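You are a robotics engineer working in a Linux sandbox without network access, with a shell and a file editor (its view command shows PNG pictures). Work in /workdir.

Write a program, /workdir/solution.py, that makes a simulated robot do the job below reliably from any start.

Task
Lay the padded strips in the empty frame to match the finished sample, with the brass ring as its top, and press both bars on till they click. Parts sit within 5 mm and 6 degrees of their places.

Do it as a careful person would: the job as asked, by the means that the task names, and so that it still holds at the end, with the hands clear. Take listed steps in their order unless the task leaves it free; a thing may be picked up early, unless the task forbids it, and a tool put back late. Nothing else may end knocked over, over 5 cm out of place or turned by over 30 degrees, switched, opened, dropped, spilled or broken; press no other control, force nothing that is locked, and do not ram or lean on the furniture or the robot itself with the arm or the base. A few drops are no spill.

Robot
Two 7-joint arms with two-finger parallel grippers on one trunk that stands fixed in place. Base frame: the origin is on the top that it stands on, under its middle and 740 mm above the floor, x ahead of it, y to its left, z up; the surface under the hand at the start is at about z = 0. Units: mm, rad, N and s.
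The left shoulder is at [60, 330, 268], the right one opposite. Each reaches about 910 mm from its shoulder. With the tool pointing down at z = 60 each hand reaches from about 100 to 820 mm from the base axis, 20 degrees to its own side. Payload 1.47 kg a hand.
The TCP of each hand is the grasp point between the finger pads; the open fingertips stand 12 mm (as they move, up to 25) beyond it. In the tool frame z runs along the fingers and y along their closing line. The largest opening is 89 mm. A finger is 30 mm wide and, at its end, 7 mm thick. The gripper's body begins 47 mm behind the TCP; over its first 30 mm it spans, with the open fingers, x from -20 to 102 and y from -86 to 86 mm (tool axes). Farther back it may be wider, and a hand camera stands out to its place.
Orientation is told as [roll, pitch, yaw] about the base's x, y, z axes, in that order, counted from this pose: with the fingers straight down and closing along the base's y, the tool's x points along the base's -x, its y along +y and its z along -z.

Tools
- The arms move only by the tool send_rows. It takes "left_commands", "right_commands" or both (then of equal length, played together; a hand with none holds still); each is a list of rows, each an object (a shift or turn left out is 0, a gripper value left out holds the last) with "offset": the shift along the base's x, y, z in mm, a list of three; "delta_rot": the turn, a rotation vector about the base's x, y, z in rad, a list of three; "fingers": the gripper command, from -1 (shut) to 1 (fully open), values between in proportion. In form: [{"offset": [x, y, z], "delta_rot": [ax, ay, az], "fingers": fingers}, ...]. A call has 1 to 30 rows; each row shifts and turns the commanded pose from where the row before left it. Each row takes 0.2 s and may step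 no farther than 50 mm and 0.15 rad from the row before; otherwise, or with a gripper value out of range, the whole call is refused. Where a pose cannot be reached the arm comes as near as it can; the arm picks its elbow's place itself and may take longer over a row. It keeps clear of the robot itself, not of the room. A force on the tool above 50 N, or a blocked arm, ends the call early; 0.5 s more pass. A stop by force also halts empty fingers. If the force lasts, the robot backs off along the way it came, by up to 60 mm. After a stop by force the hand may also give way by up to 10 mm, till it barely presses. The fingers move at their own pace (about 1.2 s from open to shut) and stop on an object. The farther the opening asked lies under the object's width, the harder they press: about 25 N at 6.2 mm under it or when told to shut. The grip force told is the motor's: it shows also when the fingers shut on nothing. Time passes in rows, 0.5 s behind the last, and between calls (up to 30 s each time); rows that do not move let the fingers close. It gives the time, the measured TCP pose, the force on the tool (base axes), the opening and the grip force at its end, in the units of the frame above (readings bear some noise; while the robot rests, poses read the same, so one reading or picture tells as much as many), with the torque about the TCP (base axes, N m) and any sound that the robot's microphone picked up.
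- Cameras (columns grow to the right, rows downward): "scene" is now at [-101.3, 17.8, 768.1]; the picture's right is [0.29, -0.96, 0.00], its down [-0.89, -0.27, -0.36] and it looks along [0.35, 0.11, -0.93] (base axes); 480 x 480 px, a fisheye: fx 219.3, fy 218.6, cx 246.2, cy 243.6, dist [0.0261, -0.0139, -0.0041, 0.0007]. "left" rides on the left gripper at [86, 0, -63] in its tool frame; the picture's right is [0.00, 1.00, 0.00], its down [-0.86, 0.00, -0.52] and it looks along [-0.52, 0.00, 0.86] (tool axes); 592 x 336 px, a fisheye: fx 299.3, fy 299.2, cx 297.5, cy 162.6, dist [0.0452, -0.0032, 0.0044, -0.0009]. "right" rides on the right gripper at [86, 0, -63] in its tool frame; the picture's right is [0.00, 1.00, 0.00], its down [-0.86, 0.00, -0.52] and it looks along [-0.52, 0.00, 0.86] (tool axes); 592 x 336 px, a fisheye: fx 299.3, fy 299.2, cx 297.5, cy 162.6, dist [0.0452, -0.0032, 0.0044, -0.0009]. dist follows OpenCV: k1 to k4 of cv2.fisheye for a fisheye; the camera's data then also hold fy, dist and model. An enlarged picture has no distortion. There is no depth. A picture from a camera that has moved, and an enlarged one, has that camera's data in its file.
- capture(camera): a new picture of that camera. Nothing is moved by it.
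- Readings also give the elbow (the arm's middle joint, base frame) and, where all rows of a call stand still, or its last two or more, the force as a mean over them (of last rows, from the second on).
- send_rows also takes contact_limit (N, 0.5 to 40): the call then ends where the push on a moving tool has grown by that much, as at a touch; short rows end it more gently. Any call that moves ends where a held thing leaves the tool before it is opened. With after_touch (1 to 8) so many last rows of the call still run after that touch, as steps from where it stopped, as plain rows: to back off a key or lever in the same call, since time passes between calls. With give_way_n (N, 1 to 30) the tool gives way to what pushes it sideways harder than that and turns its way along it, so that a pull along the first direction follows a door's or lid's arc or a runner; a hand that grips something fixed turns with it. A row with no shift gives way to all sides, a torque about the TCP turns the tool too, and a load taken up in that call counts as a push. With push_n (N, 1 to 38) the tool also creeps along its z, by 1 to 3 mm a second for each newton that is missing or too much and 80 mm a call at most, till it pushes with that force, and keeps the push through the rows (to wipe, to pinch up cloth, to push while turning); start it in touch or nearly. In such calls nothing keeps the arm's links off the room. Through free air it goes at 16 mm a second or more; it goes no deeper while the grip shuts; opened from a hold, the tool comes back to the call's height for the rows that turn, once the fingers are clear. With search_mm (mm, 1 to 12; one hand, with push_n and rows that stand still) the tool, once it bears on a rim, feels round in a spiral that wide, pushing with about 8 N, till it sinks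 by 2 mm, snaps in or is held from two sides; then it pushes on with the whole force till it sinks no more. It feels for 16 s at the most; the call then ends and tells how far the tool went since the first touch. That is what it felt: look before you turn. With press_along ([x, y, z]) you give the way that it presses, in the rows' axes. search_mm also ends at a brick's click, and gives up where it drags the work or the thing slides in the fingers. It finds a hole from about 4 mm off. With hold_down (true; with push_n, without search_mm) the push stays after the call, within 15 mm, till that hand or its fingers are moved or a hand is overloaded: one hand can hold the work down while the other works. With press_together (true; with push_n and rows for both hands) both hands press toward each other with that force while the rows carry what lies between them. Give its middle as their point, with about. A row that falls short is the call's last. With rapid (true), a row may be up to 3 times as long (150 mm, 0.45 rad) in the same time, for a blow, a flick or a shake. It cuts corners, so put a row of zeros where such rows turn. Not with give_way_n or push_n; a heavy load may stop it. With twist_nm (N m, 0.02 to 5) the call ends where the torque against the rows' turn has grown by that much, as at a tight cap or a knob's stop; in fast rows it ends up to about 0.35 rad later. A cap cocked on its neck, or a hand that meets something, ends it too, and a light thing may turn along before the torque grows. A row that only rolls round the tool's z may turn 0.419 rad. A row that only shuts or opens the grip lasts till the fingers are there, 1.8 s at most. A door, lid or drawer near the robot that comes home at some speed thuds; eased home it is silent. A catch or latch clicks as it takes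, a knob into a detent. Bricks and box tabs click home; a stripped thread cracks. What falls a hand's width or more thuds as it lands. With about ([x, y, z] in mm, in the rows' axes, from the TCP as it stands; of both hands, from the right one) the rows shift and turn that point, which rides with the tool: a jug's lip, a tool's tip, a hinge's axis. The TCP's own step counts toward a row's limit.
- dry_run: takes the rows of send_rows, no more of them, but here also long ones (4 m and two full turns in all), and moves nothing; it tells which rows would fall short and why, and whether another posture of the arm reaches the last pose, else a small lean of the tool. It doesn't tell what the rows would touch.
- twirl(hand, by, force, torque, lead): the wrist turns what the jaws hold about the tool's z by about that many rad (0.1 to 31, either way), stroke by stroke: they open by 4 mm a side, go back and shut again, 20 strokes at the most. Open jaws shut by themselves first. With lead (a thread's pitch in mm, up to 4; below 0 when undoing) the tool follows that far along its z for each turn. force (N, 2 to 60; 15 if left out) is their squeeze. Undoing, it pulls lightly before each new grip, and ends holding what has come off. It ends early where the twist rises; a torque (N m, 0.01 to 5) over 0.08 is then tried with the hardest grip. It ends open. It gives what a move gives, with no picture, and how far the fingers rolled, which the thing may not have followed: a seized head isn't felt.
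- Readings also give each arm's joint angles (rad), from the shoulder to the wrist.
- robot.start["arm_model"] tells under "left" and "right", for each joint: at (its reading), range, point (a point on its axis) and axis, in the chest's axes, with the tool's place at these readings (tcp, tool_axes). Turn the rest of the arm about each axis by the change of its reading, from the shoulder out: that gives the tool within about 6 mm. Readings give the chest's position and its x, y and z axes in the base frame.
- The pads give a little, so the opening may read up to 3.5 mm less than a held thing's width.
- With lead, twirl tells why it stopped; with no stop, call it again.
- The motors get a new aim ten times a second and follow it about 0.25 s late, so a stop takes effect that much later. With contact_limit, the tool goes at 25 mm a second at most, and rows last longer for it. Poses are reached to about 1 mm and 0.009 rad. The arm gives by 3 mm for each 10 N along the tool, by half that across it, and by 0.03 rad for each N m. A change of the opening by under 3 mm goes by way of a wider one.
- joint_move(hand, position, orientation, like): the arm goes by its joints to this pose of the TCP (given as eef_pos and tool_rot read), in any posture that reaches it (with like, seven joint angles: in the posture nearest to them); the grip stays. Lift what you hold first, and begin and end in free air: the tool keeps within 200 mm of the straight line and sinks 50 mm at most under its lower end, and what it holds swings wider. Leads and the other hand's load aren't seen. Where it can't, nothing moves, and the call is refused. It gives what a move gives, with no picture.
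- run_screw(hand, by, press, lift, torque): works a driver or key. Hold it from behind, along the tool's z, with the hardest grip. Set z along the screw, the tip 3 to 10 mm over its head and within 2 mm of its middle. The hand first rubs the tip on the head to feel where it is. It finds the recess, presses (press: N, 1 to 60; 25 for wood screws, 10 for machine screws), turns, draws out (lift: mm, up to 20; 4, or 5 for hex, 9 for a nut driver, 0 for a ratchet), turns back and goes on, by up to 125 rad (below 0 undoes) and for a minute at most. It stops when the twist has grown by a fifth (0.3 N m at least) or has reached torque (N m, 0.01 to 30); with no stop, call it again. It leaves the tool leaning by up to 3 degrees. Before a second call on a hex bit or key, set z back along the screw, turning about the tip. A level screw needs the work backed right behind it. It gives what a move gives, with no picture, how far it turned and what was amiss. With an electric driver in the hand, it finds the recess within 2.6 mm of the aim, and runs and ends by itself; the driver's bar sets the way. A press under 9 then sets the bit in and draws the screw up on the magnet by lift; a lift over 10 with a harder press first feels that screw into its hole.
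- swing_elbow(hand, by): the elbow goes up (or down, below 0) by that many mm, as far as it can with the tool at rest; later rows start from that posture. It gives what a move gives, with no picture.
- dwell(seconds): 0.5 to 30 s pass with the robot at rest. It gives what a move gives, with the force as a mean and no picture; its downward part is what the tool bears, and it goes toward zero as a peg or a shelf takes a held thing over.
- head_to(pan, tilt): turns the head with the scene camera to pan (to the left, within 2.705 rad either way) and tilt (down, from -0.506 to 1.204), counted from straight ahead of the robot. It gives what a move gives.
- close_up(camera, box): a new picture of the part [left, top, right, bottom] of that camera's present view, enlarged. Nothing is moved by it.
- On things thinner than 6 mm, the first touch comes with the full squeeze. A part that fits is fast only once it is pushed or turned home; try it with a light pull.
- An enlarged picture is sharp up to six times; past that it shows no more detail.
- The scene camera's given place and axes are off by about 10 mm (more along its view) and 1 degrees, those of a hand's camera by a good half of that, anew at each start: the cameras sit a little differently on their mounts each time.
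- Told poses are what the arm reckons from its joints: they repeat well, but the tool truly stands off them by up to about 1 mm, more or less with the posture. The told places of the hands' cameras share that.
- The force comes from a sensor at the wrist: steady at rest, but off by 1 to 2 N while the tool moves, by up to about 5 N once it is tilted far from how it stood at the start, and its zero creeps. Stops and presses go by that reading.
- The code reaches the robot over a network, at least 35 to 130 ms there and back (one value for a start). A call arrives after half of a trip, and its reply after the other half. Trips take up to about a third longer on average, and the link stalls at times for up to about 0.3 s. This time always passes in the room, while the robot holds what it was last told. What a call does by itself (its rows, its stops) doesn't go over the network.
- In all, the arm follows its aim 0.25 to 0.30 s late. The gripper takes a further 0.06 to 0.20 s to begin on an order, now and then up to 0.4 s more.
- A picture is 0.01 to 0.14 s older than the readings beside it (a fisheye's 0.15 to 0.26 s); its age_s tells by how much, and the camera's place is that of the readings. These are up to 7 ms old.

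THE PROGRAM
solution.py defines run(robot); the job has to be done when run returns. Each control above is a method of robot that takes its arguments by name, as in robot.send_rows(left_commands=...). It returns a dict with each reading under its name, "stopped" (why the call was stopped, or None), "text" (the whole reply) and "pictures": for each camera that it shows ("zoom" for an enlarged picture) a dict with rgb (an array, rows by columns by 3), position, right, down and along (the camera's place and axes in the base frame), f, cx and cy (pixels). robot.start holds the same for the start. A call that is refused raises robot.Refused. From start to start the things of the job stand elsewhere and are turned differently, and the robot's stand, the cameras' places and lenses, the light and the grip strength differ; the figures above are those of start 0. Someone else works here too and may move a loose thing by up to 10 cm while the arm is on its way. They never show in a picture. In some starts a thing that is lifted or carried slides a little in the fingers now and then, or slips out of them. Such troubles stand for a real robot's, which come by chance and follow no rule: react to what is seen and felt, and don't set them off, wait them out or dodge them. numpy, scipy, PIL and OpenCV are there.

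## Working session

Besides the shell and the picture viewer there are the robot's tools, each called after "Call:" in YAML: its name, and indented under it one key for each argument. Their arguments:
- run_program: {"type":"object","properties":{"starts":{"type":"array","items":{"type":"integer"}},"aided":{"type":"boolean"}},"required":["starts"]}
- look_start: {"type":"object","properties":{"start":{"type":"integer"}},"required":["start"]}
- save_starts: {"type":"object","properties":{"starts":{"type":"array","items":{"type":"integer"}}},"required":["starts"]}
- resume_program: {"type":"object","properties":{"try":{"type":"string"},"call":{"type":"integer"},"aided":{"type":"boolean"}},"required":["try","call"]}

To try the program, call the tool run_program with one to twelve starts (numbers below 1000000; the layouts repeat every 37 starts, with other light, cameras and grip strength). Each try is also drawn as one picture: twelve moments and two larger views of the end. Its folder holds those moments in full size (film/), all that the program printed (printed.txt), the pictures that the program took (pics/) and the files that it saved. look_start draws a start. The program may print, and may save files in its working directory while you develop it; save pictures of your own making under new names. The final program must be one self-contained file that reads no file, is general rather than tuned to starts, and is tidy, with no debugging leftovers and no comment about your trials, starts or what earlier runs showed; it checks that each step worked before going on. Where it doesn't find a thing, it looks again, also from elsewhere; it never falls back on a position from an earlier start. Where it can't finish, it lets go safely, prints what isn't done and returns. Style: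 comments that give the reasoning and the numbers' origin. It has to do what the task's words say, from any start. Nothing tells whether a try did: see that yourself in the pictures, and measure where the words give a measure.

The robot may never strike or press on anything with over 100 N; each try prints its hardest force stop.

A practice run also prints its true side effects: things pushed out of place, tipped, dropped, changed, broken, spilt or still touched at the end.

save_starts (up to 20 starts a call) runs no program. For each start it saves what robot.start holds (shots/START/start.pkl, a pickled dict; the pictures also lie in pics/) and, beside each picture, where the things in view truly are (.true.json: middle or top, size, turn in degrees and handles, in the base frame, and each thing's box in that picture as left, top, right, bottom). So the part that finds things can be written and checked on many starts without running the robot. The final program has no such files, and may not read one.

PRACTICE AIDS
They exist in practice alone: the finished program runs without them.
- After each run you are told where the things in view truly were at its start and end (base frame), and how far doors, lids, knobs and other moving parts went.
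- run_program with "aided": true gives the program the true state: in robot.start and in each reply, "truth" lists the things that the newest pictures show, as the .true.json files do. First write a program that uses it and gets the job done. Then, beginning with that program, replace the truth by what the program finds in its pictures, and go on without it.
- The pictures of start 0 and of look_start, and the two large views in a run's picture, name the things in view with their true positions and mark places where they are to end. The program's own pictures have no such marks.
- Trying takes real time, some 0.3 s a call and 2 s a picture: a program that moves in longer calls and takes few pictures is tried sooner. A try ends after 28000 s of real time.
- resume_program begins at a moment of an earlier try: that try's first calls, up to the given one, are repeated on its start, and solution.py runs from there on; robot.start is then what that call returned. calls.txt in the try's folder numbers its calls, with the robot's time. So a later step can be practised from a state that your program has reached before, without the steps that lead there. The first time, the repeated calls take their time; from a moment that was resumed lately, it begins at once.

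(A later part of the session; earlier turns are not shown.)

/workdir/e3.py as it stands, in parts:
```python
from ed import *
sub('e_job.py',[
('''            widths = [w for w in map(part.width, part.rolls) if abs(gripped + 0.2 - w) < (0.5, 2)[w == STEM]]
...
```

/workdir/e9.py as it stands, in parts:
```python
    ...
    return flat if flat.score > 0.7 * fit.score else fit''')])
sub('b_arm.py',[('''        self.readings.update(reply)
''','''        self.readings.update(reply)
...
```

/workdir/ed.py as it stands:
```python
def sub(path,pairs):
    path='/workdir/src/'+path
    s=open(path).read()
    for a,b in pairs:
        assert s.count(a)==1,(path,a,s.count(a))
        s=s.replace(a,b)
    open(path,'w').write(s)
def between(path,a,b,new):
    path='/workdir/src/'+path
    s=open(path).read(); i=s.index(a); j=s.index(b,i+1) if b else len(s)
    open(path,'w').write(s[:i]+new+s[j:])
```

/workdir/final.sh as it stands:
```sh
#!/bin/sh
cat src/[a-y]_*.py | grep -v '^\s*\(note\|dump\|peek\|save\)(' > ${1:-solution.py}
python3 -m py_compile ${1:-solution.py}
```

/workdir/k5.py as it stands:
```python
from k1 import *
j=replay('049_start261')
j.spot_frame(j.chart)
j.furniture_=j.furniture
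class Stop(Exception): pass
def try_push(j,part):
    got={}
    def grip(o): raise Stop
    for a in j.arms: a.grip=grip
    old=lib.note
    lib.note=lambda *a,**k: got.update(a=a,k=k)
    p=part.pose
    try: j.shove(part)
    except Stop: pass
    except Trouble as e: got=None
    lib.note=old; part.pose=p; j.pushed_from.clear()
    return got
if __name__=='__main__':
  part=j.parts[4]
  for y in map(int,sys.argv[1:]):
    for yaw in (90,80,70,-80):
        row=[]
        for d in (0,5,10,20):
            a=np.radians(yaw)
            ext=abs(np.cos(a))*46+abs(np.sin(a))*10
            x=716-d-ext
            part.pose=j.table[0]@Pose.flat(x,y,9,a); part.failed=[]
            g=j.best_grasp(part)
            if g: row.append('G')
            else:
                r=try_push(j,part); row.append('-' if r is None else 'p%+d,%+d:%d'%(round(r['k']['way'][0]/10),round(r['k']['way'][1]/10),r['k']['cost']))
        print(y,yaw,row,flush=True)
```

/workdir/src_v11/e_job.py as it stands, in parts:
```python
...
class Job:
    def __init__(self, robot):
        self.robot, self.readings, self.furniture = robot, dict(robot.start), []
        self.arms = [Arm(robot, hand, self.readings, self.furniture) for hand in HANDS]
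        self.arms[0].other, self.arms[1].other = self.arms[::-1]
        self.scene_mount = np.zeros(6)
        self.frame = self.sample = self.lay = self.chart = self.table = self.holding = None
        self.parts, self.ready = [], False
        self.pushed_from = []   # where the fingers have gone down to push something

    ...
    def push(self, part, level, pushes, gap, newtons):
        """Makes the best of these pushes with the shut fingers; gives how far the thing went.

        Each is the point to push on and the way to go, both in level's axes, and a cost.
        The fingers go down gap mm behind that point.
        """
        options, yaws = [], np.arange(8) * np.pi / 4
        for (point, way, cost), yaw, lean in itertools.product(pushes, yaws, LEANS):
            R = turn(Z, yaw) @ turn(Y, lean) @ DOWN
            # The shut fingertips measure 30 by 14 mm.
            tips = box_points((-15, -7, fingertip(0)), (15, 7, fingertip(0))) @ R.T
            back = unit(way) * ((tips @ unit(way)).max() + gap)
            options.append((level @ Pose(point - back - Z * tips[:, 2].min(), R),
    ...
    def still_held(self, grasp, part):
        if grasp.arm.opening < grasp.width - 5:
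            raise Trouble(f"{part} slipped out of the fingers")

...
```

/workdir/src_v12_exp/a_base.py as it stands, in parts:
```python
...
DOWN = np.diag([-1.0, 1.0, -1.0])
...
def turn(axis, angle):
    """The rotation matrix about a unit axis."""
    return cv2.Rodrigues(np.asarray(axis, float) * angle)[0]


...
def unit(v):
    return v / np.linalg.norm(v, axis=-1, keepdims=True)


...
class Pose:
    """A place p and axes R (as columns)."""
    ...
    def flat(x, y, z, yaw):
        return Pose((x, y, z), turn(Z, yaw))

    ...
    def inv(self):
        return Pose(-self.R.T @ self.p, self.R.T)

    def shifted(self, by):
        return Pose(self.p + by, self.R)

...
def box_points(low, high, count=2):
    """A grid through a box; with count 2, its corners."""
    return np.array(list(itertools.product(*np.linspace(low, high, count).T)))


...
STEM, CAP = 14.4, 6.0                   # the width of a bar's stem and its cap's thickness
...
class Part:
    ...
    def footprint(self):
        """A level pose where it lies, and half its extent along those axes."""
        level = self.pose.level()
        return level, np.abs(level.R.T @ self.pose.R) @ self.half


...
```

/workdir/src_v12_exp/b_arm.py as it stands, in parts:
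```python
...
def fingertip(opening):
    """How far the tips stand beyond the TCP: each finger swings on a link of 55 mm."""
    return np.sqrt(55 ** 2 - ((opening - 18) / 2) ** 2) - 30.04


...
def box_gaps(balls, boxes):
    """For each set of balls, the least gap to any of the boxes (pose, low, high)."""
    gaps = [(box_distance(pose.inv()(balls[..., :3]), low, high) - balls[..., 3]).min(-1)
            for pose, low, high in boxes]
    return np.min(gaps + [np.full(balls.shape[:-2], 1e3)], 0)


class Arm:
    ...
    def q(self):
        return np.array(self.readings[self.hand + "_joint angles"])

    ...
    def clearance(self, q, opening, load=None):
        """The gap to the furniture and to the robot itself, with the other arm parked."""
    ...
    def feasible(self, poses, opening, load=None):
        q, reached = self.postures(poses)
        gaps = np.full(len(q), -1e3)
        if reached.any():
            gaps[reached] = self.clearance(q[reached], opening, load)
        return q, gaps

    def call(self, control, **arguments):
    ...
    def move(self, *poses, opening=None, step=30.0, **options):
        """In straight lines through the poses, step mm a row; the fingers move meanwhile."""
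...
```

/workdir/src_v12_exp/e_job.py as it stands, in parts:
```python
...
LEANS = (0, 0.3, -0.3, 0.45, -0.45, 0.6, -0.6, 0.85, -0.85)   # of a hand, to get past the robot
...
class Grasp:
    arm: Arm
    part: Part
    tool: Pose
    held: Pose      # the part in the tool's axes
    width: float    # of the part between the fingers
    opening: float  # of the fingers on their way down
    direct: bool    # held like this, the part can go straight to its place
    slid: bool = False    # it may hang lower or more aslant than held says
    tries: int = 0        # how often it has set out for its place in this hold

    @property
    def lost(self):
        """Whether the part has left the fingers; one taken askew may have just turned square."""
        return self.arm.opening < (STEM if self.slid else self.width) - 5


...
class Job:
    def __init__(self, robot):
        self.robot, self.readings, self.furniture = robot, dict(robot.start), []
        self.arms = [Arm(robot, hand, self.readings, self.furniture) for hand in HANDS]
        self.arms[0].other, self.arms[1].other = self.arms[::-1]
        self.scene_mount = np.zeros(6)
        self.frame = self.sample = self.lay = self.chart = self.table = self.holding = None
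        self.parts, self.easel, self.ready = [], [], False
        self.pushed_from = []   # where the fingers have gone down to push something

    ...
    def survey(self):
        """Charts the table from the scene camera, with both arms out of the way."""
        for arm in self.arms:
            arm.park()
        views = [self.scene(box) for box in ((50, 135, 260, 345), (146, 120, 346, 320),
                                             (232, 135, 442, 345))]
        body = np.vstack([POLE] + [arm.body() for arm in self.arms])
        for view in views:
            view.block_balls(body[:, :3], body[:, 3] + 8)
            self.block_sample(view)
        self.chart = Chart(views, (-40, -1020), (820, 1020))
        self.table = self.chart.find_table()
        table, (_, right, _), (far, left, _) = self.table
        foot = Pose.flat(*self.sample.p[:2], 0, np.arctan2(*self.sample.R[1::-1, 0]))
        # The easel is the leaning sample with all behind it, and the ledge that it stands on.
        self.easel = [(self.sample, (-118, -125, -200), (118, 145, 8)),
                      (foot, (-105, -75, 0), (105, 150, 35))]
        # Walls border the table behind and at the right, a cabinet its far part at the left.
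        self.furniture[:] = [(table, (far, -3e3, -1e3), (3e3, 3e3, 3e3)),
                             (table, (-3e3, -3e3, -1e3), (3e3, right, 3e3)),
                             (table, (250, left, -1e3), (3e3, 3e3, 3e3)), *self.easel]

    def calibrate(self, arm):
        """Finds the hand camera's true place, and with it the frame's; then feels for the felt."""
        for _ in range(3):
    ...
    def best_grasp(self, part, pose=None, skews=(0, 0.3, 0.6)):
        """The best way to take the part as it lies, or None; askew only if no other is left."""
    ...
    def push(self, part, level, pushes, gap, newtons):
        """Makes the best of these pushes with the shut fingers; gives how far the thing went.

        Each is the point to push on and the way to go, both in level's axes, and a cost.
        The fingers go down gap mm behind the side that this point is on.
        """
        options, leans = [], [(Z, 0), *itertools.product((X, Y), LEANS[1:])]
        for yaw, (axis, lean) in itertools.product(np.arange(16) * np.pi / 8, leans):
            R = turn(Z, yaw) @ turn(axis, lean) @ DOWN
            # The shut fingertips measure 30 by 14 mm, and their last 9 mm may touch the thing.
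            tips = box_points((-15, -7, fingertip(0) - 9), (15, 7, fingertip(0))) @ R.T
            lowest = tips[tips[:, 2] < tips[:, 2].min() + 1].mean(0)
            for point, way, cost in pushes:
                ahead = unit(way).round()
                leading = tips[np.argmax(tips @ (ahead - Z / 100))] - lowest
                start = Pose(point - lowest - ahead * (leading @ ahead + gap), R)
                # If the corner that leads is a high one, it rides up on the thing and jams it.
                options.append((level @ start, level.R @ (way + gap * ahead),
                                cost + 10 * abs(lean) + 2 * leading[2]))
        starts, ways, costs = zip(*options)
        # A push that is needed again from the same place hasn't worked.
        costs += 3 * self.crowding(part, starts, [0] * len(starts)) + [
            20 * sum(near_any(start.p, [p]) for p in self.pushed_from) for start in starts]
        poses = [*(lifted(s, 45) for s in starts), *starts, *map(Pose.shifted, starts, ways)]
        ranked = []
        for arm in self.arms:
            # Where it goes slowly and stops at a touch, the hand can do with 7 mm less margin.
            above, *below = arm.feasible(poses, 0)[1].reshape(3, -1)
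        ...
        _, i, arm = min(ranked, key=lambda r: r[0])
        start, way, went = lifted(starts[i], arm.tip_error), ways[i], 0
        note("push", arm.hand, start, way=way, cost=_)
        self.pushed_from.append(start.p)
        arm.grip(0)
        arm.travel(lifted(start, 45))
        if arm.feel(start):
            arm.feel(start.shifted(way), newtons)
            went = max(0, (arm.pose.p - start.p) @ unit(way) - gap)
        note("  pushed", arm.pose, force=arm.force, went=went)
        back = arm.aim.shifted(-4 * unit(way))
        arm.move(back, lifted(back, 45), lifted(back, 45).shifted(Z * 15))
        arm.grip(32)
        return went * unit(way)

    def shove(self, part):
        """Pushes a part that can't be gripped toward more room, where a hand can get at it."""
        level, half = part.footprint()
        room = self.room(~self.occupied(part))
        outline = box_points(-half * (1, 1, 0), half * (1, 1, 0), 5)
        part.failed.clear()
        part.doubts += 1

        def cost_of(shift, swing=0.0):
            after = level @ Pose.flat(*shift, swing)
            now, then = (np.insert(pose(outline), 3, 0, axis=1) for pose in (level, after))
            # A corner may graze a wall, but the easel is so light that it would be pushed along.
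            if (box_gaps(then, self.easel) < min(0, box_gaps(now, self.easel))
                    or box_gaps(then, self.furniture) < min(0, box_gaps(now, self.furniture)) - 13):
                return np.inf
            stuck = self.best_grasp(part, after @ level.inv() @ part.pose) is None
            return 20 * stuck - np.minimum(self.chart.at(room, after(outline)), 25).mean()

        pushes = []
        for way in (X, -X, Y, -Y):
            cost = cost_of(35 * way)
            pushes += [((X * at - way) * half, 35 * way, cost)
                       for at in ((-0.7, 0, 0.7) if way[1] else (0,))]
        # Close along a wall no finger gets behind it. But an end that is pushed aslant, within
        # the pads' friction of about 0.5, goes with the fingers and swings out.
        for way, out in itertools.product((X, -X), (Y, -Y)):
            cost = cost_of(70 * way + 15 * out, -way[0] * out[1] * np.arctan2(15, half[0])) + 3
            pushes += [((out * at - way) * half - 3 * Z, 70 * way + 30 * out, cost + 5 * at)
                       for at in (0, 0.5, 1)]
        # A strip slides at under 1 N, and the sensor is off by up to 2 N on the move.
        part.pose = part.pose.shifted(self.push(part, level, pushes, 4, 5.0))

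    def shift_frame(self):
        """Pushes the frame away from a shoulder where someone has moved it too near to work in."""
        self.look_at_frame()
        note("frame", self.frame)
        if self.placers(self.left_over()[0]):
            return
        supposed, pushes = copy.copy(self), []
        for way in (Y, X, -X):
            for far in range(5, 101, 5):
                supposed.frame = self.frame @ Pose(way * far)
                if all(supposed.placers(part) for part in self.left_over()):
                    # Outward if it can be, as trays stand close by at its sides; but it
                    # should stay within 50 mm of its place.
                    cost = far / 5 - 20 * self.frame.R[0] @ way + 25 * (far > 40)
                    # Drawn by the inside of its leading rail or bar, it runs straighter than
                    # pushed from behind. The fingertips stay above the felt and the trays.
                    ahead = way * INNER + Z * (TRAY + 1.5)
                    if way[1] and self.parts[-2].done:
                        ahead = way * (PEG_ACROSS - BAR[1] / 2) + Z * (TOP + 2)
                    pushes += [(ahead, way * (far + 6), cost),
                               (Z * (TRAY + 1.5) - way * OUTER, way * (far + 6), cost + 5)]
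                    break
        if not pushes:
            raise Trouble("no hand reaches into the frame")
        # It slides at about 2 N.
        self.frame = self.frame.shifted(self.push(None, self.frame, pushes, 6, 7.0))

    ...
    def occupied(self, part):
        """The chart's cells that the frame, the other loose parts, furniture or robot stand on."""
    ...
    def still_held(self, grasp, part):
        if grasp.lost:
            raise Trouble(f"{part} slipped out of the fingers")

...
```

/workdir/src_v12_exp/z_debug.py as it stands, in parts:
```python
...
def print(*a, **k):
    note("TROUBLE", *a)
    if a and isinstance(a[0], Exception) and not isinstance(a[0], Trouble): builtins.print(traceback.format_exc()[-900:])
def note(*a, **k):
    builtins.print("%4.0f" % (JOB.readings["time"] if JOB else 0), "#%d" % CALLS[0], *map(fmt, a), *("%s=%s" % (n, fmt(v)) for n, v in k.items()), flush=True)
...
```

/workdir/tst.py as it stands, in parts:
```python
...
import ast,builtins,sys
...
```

```bash
cd /workdir && rm -rf src && cp -r src_v11 src && cp src_v12_exp/z_debug.py src/ && cat > /tmp/e.py <<'EOF'
from ed import *
sub('b_arm.py',[("""        gaps = np.full(len(q), -1e3)
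        if reached.any():
            gaps[reached] = self.clearance(q[reached], opening, load)
        return q, gaps
""","""        gaps, reached = np.full(len(q), -1e3), np.flatnonzero(reached)
        # Each ball is compared with each other one, so memory allows only so many at a time.
        for first in range(0, len(reached), 500):
            batch = reached[first:first + 500]
            gaps[batch] = self.clearance(q[batch], opening, load)
        return q, gaps
""")])
sub('e_job.py',[
("""    tries: int = 0        # how often it has set out for its place in this hold
""","""    tries: int = 0        # how often it has set out for its place in this hold

    @property
    def lost(self):
        \"\"\"Whether the part has left the fingers; one taken askew may have just turned square.\"\"\"
        return self.arm.opening < (STEM if self.slid else self.width) - 5
"""),
("self.parts, self.ready = [], False","self.parts, self.easel, self.ready = [], [], False"),
("""        # Walls border the table behind and at the right, a cabinet its far part at the left.
        # The easel is the leaning sample with all behind it, and the ledge that it stands on.
""","""        # The easel is the leaning sample with all behind it, and the ledge that it stands on.
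        self.easel = [(self.sample, (-118, -125, -200), (118, 145, 8)),
                      (foot, (-105, -75, 0), (105, 150, 35))]
        # Walls border the table behind and at the right, a cabinet its far part at the left.
"""),
("""                             (table, (250, left, -1e3), (3e3, 3e3, 3e3)),
                             (self.sample, (-118, -125, -200), (118, 145, 8)),
                             (foot, (-105, -75, 0), (105, 150, 35))]
""","""                             (table, (250, left, -1e3), (3e3, 3e3, 3e3)), *self.easel]
"""),
("""        if grasp.arm.opening < grasp.width - 5:
            raise""","""        if grasp.lost:
            raise"""),
("""            if grasp.arm.opening < grasp.width - 5:
                fell_at""","""            if grasp.lost:
                fell_at"""),
])
between('e_job.py','        The fingers go down gap mm behind that point.','        starts, ways, costs = zip(*options)','''        The fingers go down gap mm behind the side that this point is on.
        """
        options, leans = [], [(Z, 0), *itertools.product((X, Y), LEANS[1:])]
        for yaw, (axis, lean) in itertools.product(np.arange(8) * np.pi / 4, leans):
            R = turn(Z, yaw) @ turn(axis, lean) @ DOWN
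            # The shut fingertips measure 30 by 14 mm, and their last 9 mm may touch the thing.
            tips = box_points((-15, -7, fingertip(0) - 9), (15, 7, fingertip(0))) @ R.T
            lowest = tips[tips[:, 2] < tips[:, 2].min() + 1].mean(0)
            for point, way, cost in pushes:
                ahead = unit(way).round()
                leading = tips[np.argmax(tips @ (ahead - Z / 100))] - lowest
                start = Pose(point - lowest - ahead * (leading @ ahead + gap), R)
                # If the corner that leads is a high one, it rides up on the thing and jams it.
                options.append((level @ start, level.R @ (way + gap * ahead),
                                cost + 10 * abs(lean) + 2 * leading[2]))
''')
sub('e_job.py',[("""            went = max(0, (arm.pose.p - start.p) @ unit(way) - gap)
""","""            went = max(0, (arm.pose.p - start.p) @ unit(way) - gap)
        note("  pushed", arm.pose, force=arm.force, went=went)
""")])
between('e_job.py','    def shove(self, part):','    def shift_frame(self):','''    def shove(self, part):
        """Pushes a part that can't be gripped toward more room, where a hand can get at it."""
        level, half = part.footprint()
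        room = self.room(~self.occupied(part))
        outline = box_points(-half * (1, 1, 0), half * (1, 1, 0), 5)
        part.failed.clear()
        part.doubts += 1

        def cost_of(shift, swing=0.0):
            after = level @ Pose.flat(*shift, swing)
            now, then = (box_gaps(np.insert(pose(outline), 3, 0, axis=1), self.easel)
                         for pose in (level, after))
            # The easel is so light that it would be pushed along.
            if then < min(0, now):
                return np.inf
            stuck = self.best_grasp(part, after @ level.inv() @ part.pose) is None
            return 20 * stuck - np.minimum(self.chart.at(room, after(outline)), 25).mean()

        pushes = []
        for way in (X, -X, Y, -Y):
            cost = cost_of(35 * way)
            pushes += [((X * at - way) * half, 35 * way, cost)
                       for at in ((-0.7, 0, 0.7) if way[1] else (0,))]
        # Close along a wall no finger gets behind it. But an end that is pushed aslant swings
        # out with the fingers, by about half as far as they go aside.
        for way, out in itertools.product((X, -X), (Y, -Y)):
            cost = cost_of(70 * way + 7 * out, -way[0] * out[1] * np.arctan2(7, half[0])) + 3
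            pushes += [((out * at - way) * half - 3 * Z, 70 * way + 30 * out, cost + 5 * at)
                       for at in (0, 0.5, 1)]
        # A strip slides at under 1 N, and the sensor is off by up to 2 N on the move.
        pushes = [push for push in pushes if push[2] < np.inf]
        part.pose = part.pose.shifted(self.push(part, level, pushes, 4, 5.0))

''')
EOF
PYTHONPATH=. python3 /tmp/e.py && ./build.sh r1.py && cat k1.py && sed -n 30,60p k5.py; grep -n "^FAILURES" -A3 src/*.py
```

```text
# replay the survey of a run offline
from fake import *
import sys
def replay(run, nums=None):
    P=[p for p in pics("runs/"+run,"0[01]*") if not os.path.basename(p["file"]).startswith("000")]
    st=pickle.load(open('runs/042_start111/prep.pkl','rb'))['start']
    class R(Fake):
        def __init__(s): s.start=st; s.P=iter(P)
        def head_to(s,**k): pass
        dwell=head_to
        def capture(s,camera): return dict(pictures={camera:next(s.P)})
        def close_up(s,**k): return dict(pictures={'zoom':next(s.P)})
    j=Job(R()); lib.JOB=j; parked(j); j.read_the_sample(); j.survey(); return j
if __name__=='__main__':
    j=replay(sys.argv[1])
    for f in j.furniture: print(fmt(f[0]),np.round(f[1]),np.round(f[2]))
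    print(j.spot_frame(j.chart),fmt(j.frame))
    ch=j.chart
    rgb=np.zeros(ch.points.shape,np.float32)
    for i,v in enumerate(ch.views):
        m=(ch.source==i)&ch.seen; rgb[m]=sample(v.rgb,v.project(ch.points))[m]
    im=np.vstack([rgb[::-1,::-1],np.dstack([ch.like['table'][::-1,::-1]*255]*3)]).astype(np.uint8)
    cv2.imwrite('v/a.png',cv2.resize(im,None,fx=1.5,fy=1.5)[...,::-1])
    for v in ch.views:
        log=np.log(cv2.GaussianBlur(v.rgb,(0,0),0.8)+6); c=np.stack([log[...,0]-log[...,1],log[...,2]-log[...,1],log[...,1]],-1)
        print((c-v.colour)[0,0].round(3), v.rgb.shape)
            else:
                r=try_push(j,part); row.append('-' if r is None else 'p%+d,%+d:%d'%(round(r['k']['way'][0]/10),round(r['k']['way'][1]/10),r['k']['cost']))
        print(y,yaw,row,flush=True)
src/a_base.py:37:FAILURES = (Trouble, ValueError, IndexError, cv2.error)
src/a_base.py-38-
src/a_base.py-39-
src/a_base.py-40-# ---------------------------------------------------------------------------- geometry
```

```bash
cd /workdir && cat > /tmp/e.py <<'EOF'
from ed import *
sub('e_job.py',[("""        # Close along a wall no finger gets behind it. But an end that is pushed aslant swings
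        # out with the fingers, by about half as far as they go aside.
""","""        # Close along a wall no finger gets behind it. But an end that is pushed aslant swings
        # out with the fingers, at best by their 30 mm, and the middle by half of that.
"""),
("cost_of(70 * way + 7 * out, -way[0] * out[1] * np.arctan2(7, half[0])) + 3","cost_of(70 * way + 15 * out, -way[0] * out[1] * np.arctan2(15, half[0])) + 3"),
("""        # A strip slides at under 1 N, and the sensor is off by up to 2 N on the move.
        pushes = [push for push in pushes if push[2] < np.inf]
""","""        pushes = [push for push in pushes if push[2] < np.inf]
        # A strip slides at under 1 N, and the sensor is off by up to 2 N on the move.
""")])
EOF
PYTHONPATH=. python3 /tmp/e.py && ./build.sh r1.py && export OMP_NUM_THREADS=1 && /usr/bin/time -v python3 k5.py 200 500 2>&1 | egrep -v "^\s+(Page|Swap|File|Socket|Signal|Vol|Invol|Average|Major|Minor|Exit|Percent|System)" | cut -c1-200
```

```text
bash: line 475: /usr/bin/time: No such file or directory
```

```bash
cd /workdir && export OMP_NUM_THREADS=1 && cat >> k5.py <<'EOF'
  import resource; print('peak MB',resource.getrusage(resource.RUSAGE_SELF).ru_maxrss/1e3)
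EOF
time python3 k5.py 200 500 2>&1 | cut -c1-200
```

```text
200 90 ['p-3,+7:-4', 'p-3,-7:-9', 'p-3,-7:-13', 'p-3,-7:-20']
200 80 ['p-2,+8:-9', 'p-2,+8:-14', 'p-2,+8:-16', 'G']
200 70 ['G', 'G', 'G', 'G']
200 -80 ['p-1,-8:-10', 'p-1,-8:-14', 'p-1,-8:-16', 'G']
500 90 ['-', '-', '-', '-']
500 80 ['-', '-', '-', '-']
500 70 ['-', '-', '-', '-']
500 -80 ['-', '-', '-', '-']
peak MB 277.444
real	2m4.562s
user	1m59.770s
sys	0m4.387s
```

```bash
cd /workdir && rm -rf src_v13 && cp -r src src_v13 && ./final.sh && python3 tst.py solution.py; awk 'length>100' solution.py; wc solution.py; grep -n -i -E "truth|start [0-9]|trial|earlier|debug|note\(|dump\(|peek\(|save\(|open\(|pickle|TODO" solution.py; cp solution.py /tmp/final_056.py; diff /tmp/final_049.py solution.py | wc -l; sed -n 1,60p solution.py
```

```text
undefined set()
unused ['_', '__call__', '__init__', '__matmul__', '__str__', 'run']
unused attrs []
  2626  17967 136959 solution.py
105
"""Lays a log-cabin patchwork of padded strips in a frame and presses its two bars on.

Units are mm, rad, N and s; places are in the robot's base frame unless a name says otherwise.

The frame has about a millimetre of play, while the arm stops up to a millimetre off its aim.
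So no strip is aimed straight into its slot: each is held by its top edge, lowered a little
off its place, slid against what already lies there, and only then let go.
"""
import copy
import itertools
from dataclasses import dataclass, replace

import cv2
import numpy as np
from scipy.ndimage import gaussian_filter
from scipy.optimize import linear_sum_assignment, minimize
from scipy.sparse.csgraph import dijkstra
from scipy.spatial.transform import Rotation
from scipy.stats import theilslopes

X, Y, Z = np.eye(3)
HANDS = ("left", "right")

# The tool's axes with the fingers straight down and no turn, as the task defines them.
DOWN = np.diag([-1.0, 1.0, -1.0])


class Trouble(Exception):
    """A step didn't work; the caller looks again and tries another way."""


class Refusal(Trouble):
    """A move wasn't begun: the robot refused the call, or there is no free way."""


# A picture that shows next to nothing can also leave a fit without anything to go by.
FAILURES = (Trouble, ValueError, IndexError, cv2.error)


# ---------------------------------------------------------------------------- geometry

def turn(axis, angle):
    """The rotation matrix about a unit axis."""
    return cv2.Rodrigues(np.asarray(axis, float) * angle)[0]


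def rotvec(R):
    return Rotation.from_matrix(R).as_rotvec()


def unit(v):
    return v / np.linalg.norm(v, axis=-1, keepdims=True)


def axes_of(along, up):
    """The axes whose x and z are these."""
    return np.array([along, np.cross(up, along), up]).T


def wrap(angle):
```

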